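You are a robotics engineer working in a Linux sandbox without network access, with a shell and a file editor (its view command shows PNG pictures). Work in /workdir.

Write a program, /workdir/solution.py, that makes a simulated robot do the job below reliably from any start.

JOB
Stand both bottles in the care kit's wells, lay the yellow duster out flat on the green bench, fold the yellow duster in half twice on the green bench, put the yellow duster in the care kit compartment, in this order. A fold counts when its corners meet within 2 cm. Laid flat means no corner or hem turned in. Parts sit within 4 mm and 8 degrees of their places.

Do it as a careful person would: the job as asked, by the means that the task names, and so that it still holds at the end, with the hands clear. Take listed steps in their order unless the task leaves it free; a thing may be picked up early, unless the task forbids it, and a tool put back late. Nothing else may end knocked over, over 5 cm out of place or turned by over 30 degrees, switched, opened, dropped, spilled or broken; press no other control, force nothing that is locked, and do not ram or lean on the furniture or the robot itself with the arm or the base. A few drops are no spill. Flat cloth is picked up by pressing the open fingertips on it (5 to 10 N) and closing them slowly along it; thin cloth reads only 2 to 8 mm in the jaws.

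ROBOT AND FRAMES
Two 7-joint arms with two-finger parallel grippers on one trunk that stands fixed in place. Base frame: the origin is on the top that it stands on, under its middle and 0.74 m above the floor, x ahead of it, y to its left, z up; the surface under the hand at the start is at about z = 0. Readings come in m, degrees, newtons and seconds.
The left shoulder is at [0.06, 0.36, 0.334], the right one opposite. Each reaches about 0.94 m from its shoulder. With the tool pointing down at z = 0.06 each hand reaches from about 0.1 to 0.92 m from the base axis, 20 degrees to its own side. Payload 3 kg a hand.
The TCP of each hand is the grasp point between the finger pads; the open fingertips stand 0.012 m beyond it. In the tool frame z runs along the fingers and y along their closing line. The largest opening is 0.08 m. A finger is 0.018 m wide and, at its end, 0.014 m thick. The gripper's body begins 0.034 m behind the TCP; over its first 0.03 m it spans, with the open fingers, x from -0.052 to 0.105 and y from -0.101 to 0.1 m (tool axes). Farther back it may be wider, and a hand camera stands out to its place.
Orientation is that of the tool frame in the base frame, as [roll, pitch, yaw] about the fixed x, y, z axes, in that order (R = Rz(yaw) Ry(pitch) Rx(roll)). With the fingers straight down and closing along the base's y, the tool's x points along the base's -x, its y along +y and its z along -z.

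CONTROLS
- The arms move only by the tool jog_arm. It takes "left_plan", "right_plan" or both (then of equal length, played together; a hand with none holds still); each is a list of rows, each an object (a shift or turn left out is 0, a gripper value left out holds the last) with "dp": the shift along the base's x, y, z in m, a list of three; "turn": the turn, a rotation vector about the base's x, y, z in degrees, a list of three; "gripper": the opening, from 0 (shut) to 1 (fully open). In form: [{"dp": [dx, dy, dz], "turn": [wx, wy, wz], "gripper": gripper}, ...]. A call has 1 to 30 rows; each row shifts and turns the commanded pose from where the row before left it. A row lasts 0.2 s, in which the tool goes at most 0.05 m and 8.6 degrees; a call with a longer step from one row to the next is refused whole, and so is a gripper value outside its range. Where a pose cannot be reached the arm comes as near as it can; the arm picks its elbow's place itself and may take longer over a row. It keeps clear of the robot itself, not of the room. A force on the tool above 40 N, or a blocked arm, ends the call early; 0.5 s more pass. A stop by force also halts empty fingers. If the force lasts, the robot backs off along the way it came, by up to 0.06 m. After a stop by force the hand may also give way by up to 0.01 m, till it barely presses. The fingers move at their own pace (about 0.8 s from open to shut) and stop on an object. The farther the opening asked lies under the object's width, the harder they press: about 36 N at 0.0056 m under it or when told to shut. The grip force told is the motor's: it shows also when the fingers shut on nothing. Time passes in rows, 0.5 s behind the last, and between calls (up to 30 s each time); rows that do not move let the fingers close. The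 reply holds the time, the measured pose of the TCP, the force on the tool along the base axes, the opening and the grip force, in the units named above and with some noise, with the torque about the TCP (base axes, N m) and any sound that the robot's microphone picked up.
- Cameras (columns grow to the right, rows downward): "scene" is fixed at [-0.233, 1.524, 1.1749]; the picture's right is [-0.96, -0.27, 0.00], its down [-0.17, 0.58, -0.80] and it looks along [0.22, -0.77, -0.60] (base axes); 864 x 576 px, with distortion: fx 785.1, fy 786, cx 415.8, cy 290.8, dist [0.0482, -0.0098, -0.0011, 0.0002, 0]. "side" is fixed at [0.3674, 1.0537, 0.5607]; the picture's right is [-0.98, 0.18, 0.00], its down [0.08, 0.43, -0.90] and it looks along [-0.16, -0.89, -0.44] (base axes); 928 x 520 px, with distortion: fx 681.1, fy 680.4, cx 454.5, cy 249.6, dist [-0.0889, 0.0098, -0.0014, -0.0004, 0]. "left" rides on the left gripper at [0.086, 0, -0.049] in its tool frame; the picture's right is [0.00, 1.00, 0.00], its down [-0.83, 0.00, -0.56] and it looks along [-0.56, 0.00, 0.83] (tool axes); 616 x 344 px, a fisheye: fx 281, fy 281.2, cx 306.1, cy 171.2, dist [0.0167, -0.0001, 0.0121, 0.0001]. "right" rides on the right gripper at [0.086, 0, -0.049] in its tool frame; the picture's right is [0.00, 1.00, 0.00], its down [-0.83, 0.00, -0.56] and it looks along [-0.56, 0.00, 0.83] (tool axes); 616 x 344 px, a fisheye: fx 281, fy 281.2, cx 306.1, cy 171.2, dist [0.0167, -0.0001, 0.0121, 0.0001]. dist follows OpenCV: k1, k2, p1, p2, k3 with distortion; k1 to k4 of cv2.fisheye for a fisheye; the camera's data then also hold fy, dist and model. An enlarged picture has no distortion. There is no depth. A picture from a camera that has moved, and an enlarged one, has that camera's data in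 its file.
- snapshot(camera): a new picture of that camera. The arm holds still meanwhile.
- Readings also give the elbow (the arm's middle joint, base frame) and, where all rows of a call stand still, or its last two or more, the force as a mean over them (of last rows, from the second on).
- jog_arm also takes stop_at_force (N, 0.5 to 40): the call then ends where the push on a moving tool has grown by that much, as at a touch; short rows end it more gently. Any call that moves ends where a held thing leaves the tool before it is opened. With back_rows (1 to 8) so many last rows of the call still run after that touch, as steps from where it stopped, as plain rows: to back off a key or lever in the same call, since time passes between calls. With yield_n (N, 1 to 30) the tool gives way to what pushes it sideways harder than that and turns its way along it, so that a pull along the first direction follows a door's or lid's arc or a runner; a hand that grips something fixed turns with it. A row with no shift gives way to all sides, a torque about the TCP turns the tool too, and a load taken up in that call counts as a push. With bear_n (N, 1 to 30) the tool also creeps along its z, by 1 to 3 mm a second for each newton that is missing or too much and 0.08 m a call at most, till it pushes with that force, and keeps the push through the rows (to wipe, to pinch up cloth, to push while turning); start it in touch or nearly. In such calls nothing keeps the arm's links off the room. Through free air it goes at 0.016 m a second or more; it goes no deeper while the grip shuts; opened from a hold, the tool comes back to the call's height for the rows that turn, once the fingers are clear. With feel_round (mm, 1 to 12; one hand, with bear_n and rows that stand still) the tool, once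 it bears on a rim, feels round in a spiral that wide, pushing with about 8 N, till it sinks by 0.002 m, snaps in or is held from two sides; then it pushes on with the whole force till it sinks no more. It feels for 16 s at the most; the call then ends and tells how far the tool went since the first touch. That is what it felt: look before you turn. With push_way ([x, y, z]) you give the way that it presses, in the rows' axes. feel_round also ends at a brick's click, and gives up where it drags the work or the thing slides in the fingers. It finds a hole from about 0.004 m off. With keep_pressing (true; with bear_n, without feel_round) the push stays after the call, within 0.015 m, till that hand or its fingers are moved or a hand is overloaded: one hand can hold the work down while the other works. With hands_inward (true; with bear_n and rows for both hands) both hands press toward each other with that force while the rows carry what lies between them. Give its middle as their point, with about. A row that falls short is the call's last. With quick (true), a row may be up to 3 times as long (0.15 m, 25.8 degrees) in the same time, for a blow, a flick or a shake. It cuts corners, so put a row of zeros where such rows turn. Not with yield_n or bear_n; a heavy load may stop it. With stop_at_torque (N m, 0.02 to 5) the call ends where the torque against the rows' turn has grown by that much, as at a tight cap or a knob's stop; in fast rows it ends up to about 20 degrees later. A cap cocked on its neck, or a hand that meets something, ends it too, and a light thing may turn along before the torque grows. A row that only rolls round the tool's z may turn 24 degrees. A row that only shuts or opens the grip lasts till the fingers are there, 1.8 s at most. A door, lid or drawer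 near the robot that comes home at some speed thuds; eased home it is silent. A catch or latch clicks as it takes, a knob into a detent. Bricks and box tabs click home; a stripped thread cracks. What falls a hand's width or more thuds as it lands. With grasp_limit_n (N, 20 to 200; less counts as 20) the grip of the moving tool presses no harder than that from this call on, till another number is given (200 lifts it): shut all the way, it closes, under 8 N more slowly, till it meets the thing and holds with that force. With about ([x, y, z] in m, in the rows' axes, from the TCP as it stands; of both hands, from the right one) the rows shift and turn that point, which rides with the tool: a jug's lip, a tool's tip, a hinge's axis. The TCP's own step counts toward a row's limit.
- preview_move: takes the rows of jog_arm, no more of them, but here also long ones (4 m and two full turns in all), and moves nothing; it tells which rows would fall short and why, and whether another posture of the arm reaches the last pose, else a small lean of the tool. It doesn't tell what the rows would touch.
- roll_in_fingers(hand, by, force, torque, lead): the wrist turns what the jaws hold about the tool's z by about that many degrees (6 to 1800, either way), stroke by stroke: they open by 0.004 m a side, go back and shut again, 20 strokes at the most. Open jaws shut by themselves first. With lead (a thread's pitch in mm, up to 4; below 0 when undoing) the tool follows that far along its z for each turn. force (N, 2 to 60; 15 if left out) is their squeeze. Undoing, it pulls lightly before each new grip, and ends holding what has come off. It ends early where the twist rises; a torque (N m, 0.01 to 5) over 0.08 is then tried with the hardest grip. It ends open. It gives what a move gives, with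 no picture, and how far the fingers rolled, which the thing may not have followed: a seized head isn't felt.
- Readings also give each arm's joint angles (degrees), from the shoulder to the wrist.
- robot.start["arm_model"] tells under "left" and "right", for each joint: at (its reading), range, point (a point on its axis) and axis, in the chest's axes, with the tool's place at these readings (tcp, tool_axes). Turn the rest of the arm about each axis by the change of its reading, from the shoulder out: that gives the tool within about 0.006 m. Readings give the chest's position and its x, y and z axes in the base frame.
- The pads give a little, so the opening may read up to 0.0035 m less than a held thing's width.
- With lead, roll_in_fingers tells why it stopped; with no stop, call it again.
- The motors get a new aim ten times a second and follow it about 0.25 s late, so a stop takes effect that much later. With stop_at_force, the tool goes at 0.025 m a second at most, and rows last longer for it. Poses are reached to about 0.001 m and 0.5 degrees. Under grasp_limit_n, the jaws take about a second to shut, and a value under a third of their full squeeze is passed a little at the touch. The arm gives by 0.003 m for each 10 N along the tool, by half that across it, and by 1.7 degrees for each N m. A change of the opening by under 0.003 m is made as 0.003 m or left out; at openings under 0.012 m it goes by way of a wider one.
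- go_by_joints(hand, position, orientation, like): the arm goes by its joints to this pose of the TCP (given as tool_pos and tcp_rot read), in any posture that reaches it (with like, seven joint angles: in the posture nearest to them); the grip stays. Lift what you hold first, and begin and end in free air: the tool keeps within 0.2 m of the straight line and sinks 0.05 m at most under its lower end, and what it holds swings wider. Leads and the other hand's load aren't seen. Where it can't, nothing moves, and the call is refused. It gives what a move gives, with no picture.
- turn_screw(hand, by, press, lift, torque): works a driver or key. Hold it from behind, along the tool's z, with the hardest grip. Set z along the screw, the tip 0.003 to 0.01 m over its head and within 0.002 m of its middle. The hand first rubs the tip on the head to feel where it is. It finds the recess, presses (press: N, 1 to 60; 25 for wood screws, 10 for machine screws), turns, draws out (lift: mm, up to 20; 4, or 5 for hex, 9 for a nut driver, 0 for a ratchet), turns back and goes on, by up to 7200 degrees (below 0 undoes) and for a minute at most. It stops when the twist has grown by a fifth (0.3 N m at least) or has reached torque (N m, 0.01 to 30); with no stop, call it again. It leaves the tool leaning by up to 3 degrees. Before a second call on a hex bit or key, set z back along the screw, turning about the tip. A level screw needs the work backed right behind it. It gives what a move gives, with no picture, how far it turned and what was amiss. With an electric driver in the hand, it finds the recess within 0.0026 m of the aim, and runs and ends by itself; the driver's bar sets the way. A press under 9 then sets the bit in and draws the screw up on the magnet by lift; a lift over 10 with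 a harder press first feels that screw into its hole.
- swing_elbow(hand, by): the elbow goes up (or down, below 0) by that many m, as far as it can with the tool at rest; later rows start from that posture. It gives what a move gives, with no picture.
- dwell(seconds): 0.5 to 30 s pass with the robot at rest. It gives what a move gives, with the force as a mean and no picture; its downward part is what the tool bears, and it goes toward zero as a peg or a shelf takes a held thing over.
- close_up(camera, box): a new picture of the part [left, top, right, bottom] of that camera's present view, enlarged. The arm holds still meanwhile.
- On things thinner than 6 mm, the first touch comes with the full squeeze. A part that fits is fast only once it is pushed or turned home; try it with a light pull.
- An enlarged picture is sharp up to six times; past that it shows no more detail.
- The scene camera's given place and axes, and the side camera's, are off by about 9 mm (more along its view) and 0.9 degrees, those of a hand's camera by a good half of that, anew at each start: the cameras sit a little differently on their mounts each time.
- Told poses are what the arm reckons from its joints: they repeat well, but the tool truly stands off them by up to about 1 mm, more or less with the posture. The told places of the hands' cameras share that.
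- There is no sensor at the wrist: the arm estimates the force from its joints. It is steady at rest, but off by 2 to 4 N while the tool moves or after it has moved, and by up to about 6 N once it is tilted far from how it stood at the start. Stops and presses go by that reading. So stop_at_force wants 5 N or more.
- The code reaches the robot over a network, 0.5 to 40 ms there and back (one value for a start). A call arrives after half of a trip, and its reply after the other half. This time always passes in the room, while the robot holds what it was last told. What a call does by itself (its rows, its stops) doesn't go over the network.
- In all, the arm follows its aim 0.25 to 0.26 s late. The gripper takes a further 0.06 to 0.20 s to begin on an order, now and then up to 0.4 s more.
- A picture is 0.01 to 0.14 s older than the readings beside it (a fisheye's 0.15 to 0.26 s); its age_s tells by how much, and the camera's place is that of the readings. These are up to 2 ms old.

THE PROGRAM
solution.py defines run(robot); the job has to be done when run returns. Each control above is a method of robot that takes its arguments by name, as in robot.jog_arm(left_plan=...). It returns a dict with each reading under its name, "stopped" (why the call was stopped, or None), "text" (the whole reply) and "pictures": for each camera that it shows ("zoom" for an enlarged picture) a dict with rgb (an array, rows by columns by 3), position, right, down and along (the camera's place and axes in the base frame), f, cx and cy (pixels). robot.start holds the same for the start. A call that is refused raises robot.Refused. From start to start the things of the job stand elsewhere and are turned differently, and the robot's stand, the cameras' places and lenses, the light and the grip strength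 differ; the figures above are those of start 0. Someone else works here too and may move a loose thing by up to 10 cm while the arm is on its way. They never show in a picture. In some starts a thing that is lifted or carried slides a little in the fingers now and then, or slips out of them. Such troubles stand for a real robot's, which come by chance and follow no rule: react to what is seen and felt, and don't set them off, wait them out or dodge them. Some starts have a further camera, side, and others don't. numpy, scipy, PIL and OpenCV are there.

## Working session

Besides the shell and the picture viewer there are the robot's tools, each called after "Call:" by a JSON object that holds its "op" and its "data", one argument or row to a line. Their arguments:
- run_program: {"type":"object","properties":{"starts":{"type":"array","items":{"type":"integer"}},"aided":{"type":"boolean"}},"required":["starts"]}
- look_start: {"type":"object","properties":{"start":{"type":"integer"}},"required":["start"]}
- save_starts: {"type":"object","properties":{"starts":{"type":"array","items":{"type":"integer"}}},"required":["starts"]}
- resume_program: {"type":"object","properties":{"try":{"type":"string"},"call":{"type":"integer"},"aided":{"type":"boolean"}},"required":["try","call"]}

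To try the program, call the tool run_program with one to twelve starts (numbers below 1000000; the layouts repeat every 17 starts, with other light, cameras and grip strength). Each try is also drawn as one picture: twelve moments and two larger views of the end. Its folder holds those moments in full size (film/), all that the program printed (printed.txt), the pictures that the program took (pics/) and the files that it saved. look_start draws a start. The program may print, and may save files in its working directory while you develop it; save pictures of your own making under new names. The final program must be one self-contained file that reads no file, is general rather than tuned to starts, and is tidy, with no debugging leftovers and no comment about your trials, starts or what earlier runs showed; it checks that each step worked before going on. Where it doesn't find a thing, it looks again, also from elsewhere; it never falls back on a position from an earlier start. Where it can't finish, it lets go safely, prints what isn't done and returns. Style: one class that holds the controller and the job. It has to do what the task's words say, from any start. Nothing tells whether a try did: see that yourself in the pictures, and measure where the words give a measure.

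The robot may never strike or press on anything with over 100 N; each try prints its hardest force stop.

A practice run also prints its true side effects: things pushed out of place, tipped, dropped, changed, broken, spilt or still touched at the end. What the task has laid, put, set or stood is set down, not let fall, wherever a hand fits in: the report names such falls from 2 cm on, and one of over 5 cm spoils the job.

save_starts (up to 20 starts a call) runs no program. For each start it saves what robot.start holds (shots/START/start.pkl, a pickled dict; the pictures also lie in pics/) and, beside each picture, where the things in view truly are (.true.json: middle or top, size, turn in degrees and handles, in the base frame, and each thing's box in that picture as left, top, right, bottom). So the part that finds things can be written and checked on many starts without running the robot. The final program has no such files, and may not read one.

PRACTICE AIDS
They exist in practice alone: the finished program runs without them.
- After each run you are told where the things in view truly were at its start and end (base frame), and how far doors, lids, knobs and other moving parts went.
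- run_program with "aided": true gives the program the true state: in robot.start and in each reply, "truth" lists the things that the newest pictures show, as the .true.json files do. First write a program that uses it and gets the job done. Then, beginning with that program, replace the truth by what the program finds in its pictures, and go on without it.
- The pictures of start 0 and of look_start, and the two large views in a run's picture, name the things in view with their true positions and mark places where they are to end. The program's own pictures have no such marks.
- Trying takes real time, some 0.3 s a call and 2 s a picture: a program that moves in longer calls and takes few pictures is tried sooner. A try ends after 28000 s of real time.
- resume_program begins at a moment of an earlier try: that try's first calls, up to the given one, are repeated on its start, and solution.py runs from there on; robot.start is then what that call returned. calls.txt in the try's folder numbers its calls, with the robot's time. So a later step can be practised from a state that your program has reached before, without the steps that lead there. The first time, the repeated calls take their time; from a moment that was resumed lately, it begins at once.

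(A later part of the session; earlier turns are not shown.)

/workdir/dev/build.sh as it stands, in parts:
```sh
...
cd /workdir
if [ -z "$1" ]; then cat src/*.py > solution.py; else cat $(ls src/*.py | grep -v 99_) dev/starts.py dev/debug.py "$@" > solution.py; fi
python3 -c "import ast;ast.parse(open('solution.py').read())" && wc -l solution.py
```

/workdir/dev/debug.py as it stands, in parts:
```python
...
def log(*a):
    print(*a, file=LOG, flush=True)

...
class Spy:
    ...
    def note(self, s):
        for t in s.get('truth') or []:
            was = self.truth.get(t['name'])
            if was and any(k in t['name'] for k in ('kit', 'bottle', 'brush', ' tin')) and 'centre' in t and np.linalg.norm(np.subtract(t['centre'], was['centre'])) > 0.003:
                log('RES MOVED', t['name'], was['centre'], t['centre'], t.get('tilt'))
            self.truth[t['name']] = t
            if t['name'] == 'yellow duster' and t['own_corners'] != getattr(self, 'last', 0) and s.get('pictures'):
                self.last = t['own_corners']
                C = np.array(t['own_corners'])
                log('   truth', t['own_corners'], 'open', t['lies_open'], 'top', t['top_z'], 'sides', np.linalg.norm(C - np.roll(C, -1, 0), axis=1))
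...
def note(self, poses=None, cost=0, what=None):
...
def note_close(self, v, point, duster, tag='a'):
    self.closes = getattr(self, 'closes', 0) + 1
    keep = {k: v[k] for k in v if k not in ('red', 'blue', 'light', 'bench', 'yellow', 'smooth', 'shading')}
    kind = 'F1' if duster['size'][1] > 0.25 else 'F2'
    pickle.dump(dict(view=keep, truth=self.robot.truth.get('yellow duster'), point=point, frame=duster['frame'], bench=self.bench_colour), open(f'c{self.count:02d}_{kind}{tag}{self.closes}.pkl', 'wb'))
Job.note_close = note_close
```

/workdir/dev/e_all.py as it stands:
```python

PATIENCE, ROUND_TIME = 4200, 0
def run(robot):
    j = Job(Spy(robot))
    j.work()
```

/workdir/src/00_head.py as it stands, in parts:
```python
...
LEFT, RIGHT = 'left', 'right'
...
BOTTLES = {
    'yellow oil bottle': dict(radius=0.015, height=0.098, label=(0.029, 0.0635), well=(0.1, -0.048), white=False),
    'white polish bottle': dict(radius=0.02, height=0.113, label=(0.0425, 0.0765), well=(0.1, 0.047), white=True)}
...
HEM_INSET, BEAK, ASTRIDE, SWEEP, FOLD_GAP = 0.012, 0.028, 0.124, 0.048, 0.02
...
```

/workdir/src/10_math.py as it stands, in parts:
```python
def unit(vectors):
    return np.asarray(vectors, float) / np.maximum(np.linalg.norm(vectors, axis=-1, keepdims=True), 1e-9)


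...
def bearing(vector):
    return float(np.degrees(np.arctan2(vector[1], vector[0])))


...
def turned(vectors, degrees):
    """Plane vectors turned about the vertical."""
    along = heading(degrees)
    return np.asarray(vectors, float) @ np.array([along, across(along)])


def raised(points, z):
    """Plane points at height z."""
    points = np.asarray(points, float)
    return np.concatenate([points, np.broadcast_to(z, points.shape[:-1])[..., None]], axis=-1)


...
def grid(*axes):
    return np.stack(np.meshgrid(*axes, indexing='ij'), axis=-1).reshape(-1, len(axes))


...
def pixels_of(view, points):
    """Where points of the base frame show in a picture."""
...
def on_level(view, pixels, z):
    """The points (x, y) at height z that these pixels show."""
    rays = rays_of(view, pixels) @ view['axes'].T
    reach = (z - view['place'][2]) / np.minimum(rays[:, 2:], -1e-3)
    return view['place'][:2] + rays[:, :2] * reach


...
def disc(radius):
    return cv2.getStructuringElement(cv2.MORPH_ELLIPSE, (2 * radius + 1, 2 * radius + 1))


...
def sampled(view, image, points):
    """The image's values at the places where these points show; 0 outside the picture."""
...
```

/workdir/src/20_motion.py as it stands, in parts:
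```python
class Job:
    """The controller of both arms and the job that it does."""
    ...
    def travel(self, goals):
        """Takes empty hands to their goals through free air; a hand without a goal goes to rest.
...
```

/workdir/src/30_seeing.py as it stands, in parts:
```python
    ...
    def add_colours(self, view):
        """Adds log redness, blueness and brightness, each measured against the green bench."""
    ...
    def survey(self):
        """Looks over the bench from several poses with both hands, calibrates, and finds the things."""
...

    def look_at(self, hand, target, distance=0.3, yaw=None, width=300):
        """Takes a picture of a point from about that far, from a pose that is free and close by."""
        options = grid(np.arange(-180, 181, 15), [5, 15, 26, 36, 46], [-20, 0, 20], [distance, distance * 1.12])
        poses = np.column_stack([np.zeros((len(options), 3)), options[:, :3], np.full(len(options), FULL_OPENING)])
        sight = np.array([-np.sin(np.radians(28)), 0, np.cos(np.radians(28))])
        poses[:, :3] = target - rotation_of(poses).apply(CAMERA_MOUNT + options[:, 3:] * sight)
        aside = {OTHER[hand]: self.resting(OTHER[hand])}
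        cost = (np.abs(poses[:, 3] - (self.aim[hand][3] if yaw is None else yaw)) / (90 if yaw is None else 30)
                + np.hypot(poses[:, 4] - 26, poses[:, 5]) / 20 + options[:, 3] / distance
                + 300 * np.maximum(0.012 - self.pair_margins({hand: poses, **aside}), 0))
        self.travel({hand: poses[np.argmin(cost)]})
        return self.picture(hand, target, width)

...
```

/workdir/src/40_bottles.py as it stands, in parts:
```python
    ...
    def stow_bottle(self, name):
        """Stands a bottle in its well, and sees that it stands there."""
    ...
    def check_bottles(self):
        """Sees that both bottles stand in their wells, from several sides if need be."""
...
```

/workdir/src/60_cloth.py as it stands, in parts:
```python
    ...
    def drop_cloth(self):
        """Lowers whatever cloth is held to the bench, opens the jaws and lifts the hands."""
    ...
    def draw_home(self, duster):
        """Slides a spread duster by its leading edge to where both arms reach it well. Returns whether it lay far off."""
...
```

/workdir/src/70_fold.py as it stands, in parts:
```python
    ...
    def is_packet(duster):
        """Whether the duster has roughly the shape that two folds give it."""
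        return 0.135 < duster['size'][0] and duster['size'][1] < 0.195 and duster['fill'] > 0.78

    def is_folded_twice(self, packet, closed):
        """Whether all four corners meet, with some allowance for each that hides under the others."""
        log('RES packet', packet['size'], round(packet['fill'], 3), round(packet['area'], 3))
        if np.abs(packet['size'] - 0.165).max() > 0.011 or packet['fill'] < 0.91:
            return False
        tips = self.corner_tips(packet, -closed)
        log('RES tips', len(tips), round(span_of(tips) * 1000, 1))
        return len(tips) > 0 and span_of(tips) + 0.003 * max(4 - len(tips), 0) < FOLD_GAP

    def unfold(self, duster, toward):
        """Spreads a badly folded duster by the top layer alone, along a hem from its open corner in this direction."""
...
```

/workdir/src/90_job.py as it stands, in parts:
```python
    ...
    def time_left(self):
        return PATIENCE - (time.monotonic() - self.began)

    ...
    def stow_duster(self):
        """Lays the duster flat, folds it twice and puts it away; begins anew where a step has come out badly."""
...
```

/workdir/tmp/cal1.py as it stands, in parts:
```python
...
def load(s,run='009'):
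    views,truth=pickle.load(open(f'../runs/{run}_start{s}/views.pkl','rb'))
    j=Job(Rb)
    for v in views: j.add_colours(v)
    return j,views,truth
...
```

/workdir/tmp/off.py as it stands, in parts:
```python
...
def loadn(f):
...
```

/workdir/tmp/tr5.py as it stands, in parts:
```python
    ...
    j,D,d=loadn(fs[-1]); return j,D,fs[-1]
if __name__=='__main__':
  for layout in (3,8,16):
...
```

View /workdir/tmp/a.png

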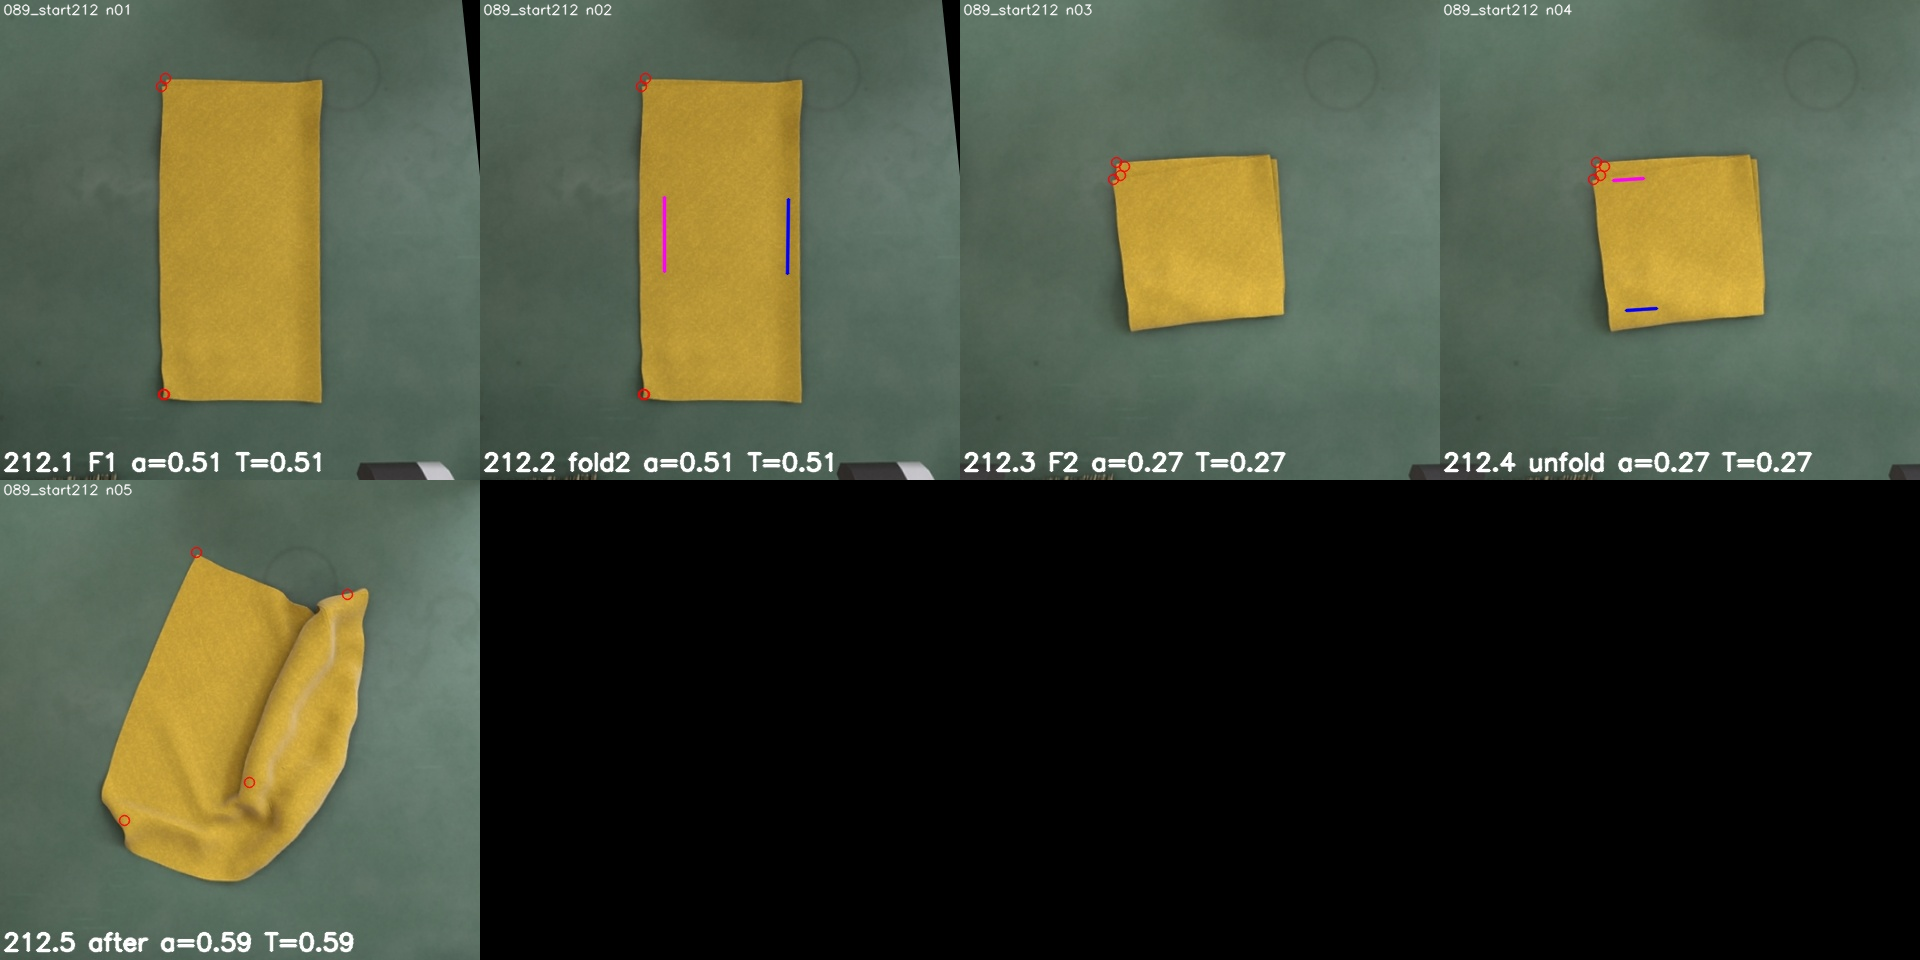

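```bash
cd /workdir/tmp; cat > edges.py <<'E'
import sys; from off import *
def cases(globs):
    for f in sorted(sum((glob.glob(g) for g in globs),[])):
        d=pickle.load(open(f,'rb')); v=d['view']; C=np.array(d['truth']['own_corners'])
        j,du,_=loadn(f.rsplit('/',1)[0]+'/n'+f.rsplit('/',1)[1][1:3]+'.pkl')
        j.add_colours(v)
        k=np.argmin(np.linalg.norm(du['frame']-d['point'][:2],axis=1)); fr=np.roll(du['frame'],-k,0)
        yield f,j,du,v,C,fr
if __name__=='__main__':
  out=[]
  for f,j,du,v,C,fr in cases(['../runs/076_start20[456]/c*F2.pkl','../runs/076_start207/c1[46]_F2.pkl','../runs/076_start21[23]/c*F2.pkl','../runs/076_start218/c3[13]_F2.pkl','../runs/076_start219/c2[13]_F2.pkl','../runs/076_start22*/c*F2.pkl','../runs/075*/c0[35]_F2.pkl','../runs/08[89]*/c*F2*.pkl']):
    ax=unit(fr[[1,3]]-fr[0]); cell=0.00025
    uv=grid(*[np.arange(-0.005,0.075,cell)]*2).reshape(320,320,2)
    P=raised(fr[0]+uv@ax,0.004)
    L=sampled(v,np.log(v['rgb'][...,:2].astype(np.float32).mean(2)+4),P)
    M=cv2.erode((sampled(v,v['yellow'].astype(np.float32),P)>0.5).astype(np.uint8),disc(5)).astype(np.float32)
    R=[]
    for A,m in ((L,M),(L.T,M.T)):
        g=cv2.GaussianBlur(A,(0,0),sigmaX=0.8,sigmaY=0.1); r=(g-cv2.GaussianBlur(A,(0,0),sigmaX=2.5,sigmaY=0.1))*m
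        best=0
        for s in np.arange(-0.3,0.31,0.05):
            K=np.zeros((49,33),np.float32)
            for y in range(49):
                x=16+(y-24)*s; x0=int(np.floor(x)); K[y,x0]+=1-(x-x0); K[y,x0+1]+=x-x0
            best=np.maximum(best,np.abs(cv2.filter2D(r,-1,K/49)))
        R.append(best/np.median(best[m>0]))
    im=np.dstack([np.clip((L-np.median(L[M>0]))*500+100,0,255)*0.5,np.clip(R[0]*40,0,255),np.clip(R[1].T*40,0,255)]).astype(np.uint8)
    Q=(on_level(v,pixels_of(v,C),0.004)-fr[0])@ax.T
    for q,z in zip(Q,C[:,2]): cv2.circle(im,tuple(int(round(t)) for t in ((q+0.005)/cell)[::-1]),6 if z==C[:,2].max() else 3,(255,255,255),1,cv2.LINE_AA)
    D=np.linalg.norm(C[:,None]-C,axis=2)*1000
    cv2.putText(im,f"{f.split('start')[1][:7]} {D.max():.0f}",(150,315),0,0.6,(255,255,255),2,cv2.LINE_AA); out.append(im)
  while len(out)%6: out.append(out[0]*0)
  cv2.imwrite('a.png',np.vstack([np.hstack(out[i:i+6]) for i in range(0,len(out),6)]))
E
python3 edges.py
```

```text
(no output)
```

View /workdir/tmp/a.png

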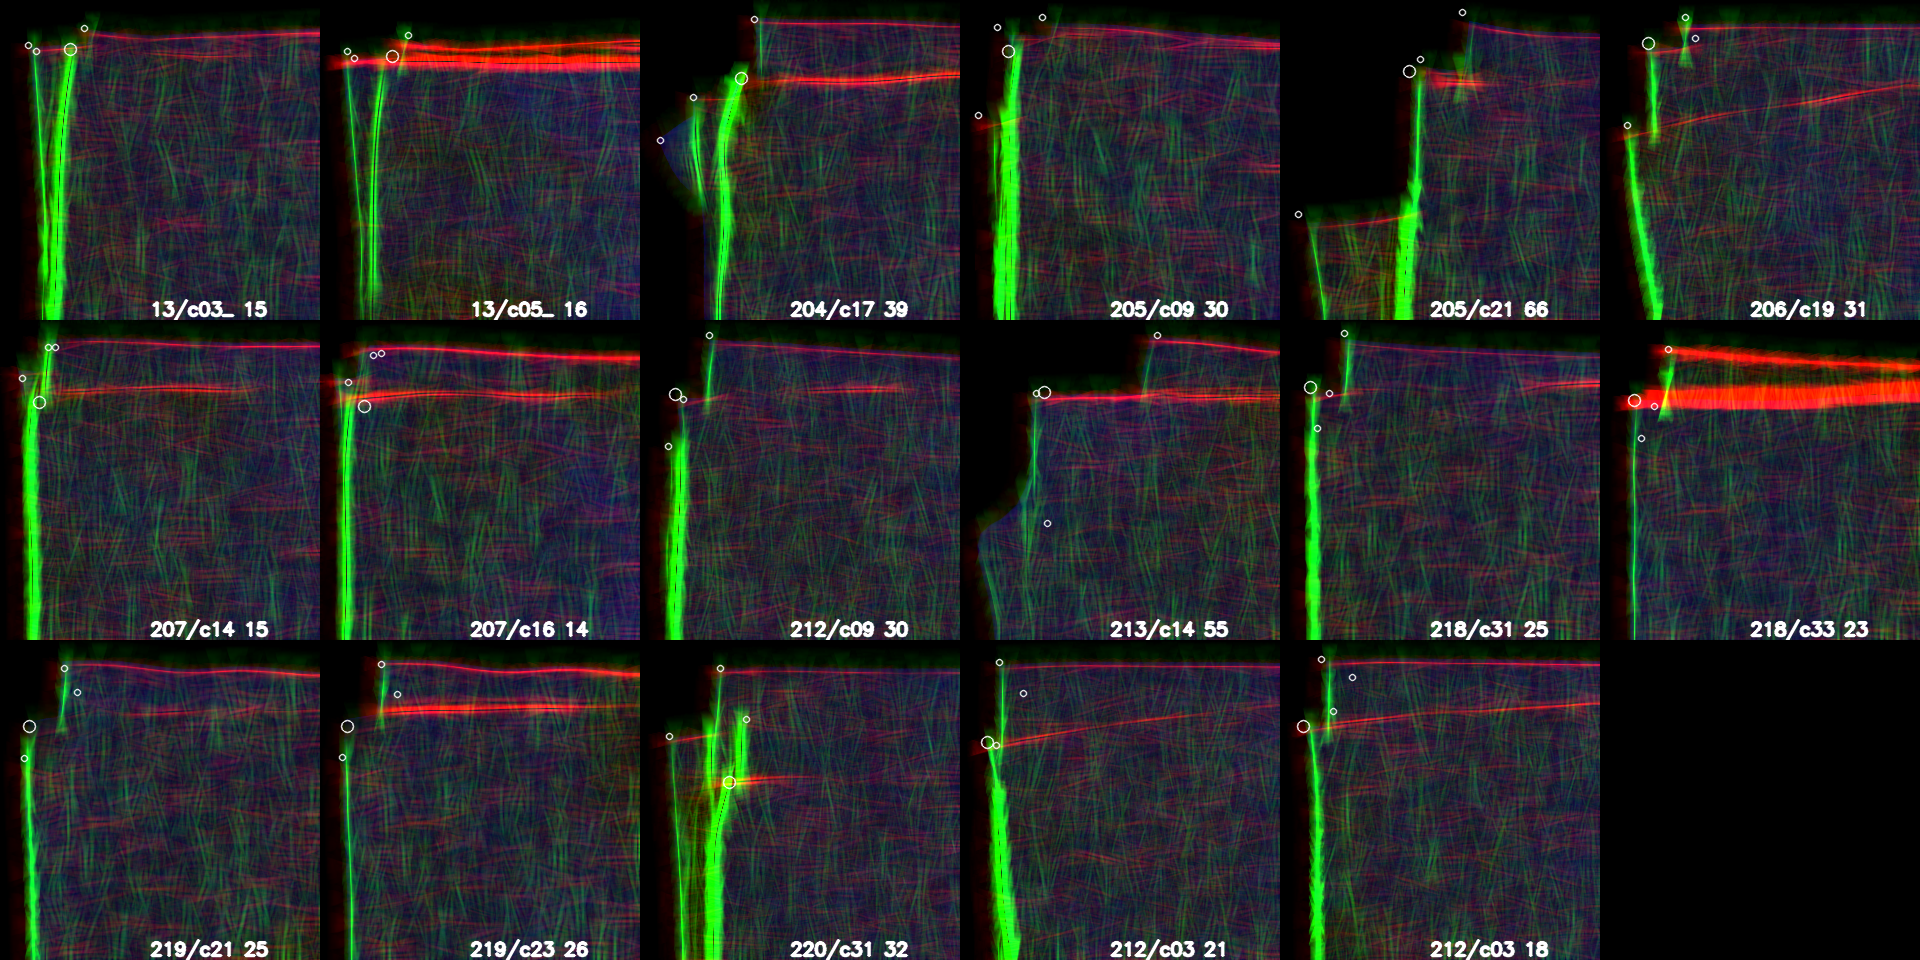

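```bash
cd /workdir; grep -l "left the tool" runs/07[36]_start*/log.txt | while read f; do n=$(grep -n "RES note 1 " $f | cut -d: -f1); k=$(head -$n $f | grep -n "left the tool" | cut -d: -f1); for i in $k; do echo "== $f"; sed -n "$((i-2)),$((i))p" $f | cut -c1-190; done; done; grep "RES MOVED" runs/076_start209/log.txt | head -5
```

```text
== runs/073_start103/log.txt
  #29 jog_arm rt=115 t=42.4 | r3 [0.459, -0.2956, 0.1084] F=[-1.4, -0.8, -1.6] o=0.0202 g=25.5
  #30 jog_arm rt=121 t=44.3 | r18 [0.4889, -0.3222, 0.1468] F=[-1.0, -1.4, 0.2] o=0.0 g=19.4
  !! stopped in row 8 (right hand): the held thing left the tool; the commanded pose is now the measured one [] q=[-1.1, -10.7, -0.2, 133.7, 0.0, 67.0, -1.3] [5.3, 0.3, -0.2, 150.7, -0.1, 29
== runs/073_start111/log.txt
  #29 jog_arm rt=127 t=44.5 | r3 [0.4105, -0.124, 0.1087] F=[-1.5, -1.2, -1.9] o=0.0206 g=24.7
  #30 jog_arm rt=137 t=49.9 | r30 [0.3671, -0.3584, 0.1471] F=[-0.2, -0.1, -1.2] o=0.0 g=19.0
  !! stopped in row 25 (right hand): the held thing left the tool; the commanded pose is now the measured one [] q=[-0.5, -10.6, -0.7, 133.7, -0.4, 66.9, -1.0] [18.4, -5.9, -10.8, 155.2, -19
== runs/076_start204/log.txt
  #18 jog_arm rt=59 t=26.2 | r3 [0.6486, -0.309, 0.0939] F=[0.4, -0.4, 0.2] o=0.0198 g=25.1
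  #19 jog_arm rt=62 t=27.9 | r22 [0.6277, -0.3273, 0.1325] F=[0.0, 0.2, -0.3] o=0.0 g=20.0
  !! stopped in row 7 (right hand): the held thing left the tool; the commanded pose is now the measured one [] q=[-0.4, -10.6, -0.7, 133.7, -0.5, 67.0, -1.0] [1.1, 18.6, 2.1, 129.8, 65.1, 2
== runs/076_start207/log.txt
  #29 jog_arm rt=130 t=56.9 | r3 [0.6084, -0.4202, 0.109] F=[-1.3, -0.4, 0.6] o=0.02 g=26.3
  #30 jog_arm rt=132 t=58.3 | r26 [0.6048, -0.4177, 0.1469] F=[0.2, -0.4, 0.5] o=0.0 g=20.9
  !! stopped in row 5 (right hand): the held thing left the tool; the commanded pose is now the measured one [] q=[-0.9, -10.7, -0.3, 133.7, -0.3, 66.9, -1.2] [-5.4, 14.8, 0.1, 131.4, -16.7,
== runs/076_start209/log.txt
  #17 jog_arm rt=69 t=25.4 | r3 [0.5929, -0.4689, 0.0942] F=[-2.1, 0.0, 2.3] o=0.0196 g=38.2
  #18 jog_arm rt=72 t=26.8 | r30 [0.5821, -0.4678, 0.1325] F=[-1.0, -0.5, 0.0] o=0.0 g=29.4
  !! stopped in row 5 (right hand): the held thing left the tool; the commanded pose is now the measured one [] q=[-0.6, -10.7, -0.6, 133.7, -0.3, 67.0, -1.0] [3.5, 21.9, -2.4, 125.4, -62.5,
== runs/076_start209/log.txt
  #27 jog_arm rt=94 t=39.5 | r3 [0.5936, -0.4714, 0.094] F=[-1.5, -0.2, 1.2] o=0.0199 g=38.4
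  #28 jog_arm rt=97 t=41.6 | r30 [0.5446, -0.4693, 0.1323] F=[-1.0, 1.3, 0.3] o=0.0 g=29.0
  !! stopped in row 9 (right hand): the held thing left the tool; the commanded pose is now the measured one [] q=[-0.6, -10.7, -0.6, 133.7, -0.3, 67.0, -1.0] [3.3, 19.9, -2.0, 128.3, -56.4,
== runs/076_start211/log.txt
  #28 jog_arm rt=84 t=39.5 | r3 [0.5781, -0.2119, 0.1088] F=[0.8, -1.1, -1.5] o=0.02 g=31.9
  #29 jog_arm rt=88 t=41.8 | r26 [0.5392, -0.2644, 0.1475] F=[-0.1, -0.2, -0.4] o=0.0 g=25.1
  !! stopped in row 10 (right hand): the held thing left the tool; the commanded pose is now the measured one [] q=[-1.1, -10.6, -0.1, 133.6, -0.3, 67.1, -0.8] [10.2, 10.7, -0.4, 133.8, 9.3,
RES MOVED yellow oil bottle [0.594, -0.472, 0.049] [0.63, -0.469, 0.019] 86
RES MOVED yellow oil bottle [0.63, -0.469, 0.019] [0.62, -0.469, 0.015] 90
RES MOVED white polish bottle [0.495, -0.244, 0.057] [0.303, -0.481, 0.095] 1
RES MOVED white polish bottle [0.302, -0.483, 0.095] [0.302, -0.483, 0.062] 1
RES MOVED wooden care kit [0.269, -0.376, 0.015] [0.26, -0.391, 0.015] 0
```

```bash
cd /workdir; python3 - <<'E'
def sub(path, old, new, count=1):
    s = open(path).read()
    assert s.count(old) >= 1, (path, old[:60])
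    open(path, 'w').write(s.replace(old, new, count))
sub('src/30_seeing.py', '''    def look_at(self, hand, target, distance=0.3, yaw=None, width=300):
        """Takes a picture of a point from about that far, from a pose that is free and close by."""
        options = grid(np.arange(-180, 181, 15), [5, 15, 26, 36, 46], [-20, 0, 20], [distance, distance * 1.12])''',
'''    def look_at(self, hand, target, distance=0.3, yaw=None, width=300, slant=0):
        """Takes a picture of a point from about that far, from a pose that is free and close by.

        The camera looks down, or slants by so many degrees toward the heading of its yaw.
        """
        options = grid(np.arange(-180, 181, 15), np.array([5, 15, 26, 36, 46]) - slant, [-20, 0, 20], [distance, distance * 1.12])''')
sub('src/30_seeing.py', "np.hypot(poses[:, 4] - 26, poses[:, 5])", "np.hypot(poses[:, 4] + slant - 26, poses[:, 5])")
sub('src/70_fold.py', "0.003 * max(4 - len(tips), 0) < FOLD_GAP", "0.0015 * max(4 - len(tips), 0) < FOLD_GAP")
s = open('dev/debug.py').read()
s = s.replace("Job.note_close = note_close", """    if kind == 'F2' and tag == 'a':
        inward = duster['middle'] - point
        v = self.look_at(LEFT if point[1] > 0 else RIGHT, raised(point, 0.005), 0.2, bearing(inward), 200, 42)
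        self.note_close(v, point, duster, 'b')
Job.note_close = note_close""")
open('dev/debug.py', 'w').write(s)
open('dev/e_all.py', 'w').write('''
PATIENCE, ROUND_TIME = 3900, -5000
import traceback
def run(robot):
    j = Job(Spy(robot))
    try:
        j.survey()
        for name in BOTTLES:
            try: j.stow_bottle(name)
            except Trouble as t: log('RES trouble', t)
        while j.time_left() > 0:
            j.stow_duster()
            j.note(what='DONE')
            try: j.check_bottles()
            except Trouble as t: log('RES trouble', t)
    except Trouble as t: log('RES trouble', t)
    except Exception: log('RES crash', traceback.format_exc())
    j.drop_cloth()
    j.travel({})
''')
E
dev/build.sh dev/e_all.py; cd tmp; cat > t.py <<'E'
from off import *
j,du,d=loadn('../runs/089_start212/n03.pkl')
j.count=0
class Stop(Exception): pass
def tr(g): print('travel',g); raise Stop
j.travel=tr
for p,y in (((0.33,-0.08),45),((0.33,0.08),-45),((0.25,-0.08),45),((0.3,-0.4),120)):
    try: j.look_at(RIGHT if p[1]<0 else LEFT,raised(np.array(p),0.005),0.2,y,200,42)
    except Stop: pass
j,du,d=loadn('../runs/076_start213/n21.pkl')
j.slide=lambda s: print(s)
print(j.draw_home(du), du['middle'], j.is_packet(du))
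j,du,d=loadn('../runs/076_start220/n16.pkl')
j.approach=lambda plans,limit,checked=1:(print([(round(c,1),i,l[0]) for c,i,l in itertools.islice(plans,1)]),(None,None))[1]
C=np.array(d['truth']['own_corners']); print(C)
j.unfold(du,turned(np.array([0,np.sign(C[:,1].mean()-du['middle'][1])]),45))
E
python3 t.py
```

```text
2032 solution.py
travel {'right': array([  0.33 ,  -0.14 ,   0.118,  45.   , -16.   , -20.   ,   0.08 ])}
travel {'left': array([  0.27 ,   0.08 ,   0.118, -45.   , -16.   , -20.   ,   0.08 ])}
travel {'right': array([ 0.251, -0.079,  0.133, 45.   ,  4.   ,  0.   ,  0.08 ])}
travel {'right': array([  0.332,  -0.456,   0.115, 120.   , -27.   ,   0.   ,   0.08 ])}
[[0.335 0.033 0.   ]
 [0.296 0.035 0.   ]
 [0.257 0.037 0.   ]]
True [0.455 0.027] False
[[0.576 0.113 0.006]
 [0.263 0.125 0.001]
 [0.245 0.097 0.001]
 [0.561 0.109 0.001]]
[(np.float64(9.5), 3, {'left': array([ 0.266,  0.087,  0.014, -0.011, 20.   ,  0.   ,  0.03 ]), 'right': array([ 0.557,  0.079,  0.014, -0.011, 10.   ,  0.   ,  0.03 ])})]
[(np.float64(22.6), 6, {'left': array([  0.283,   0.104,   0.014, -91.541, -10.   ,   0.   ,   0.03 ]), 'right': array([ 0.283, -0.025,  0.014, 88.459, 10.   ,  0.   ,  0.03 ])})]
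```

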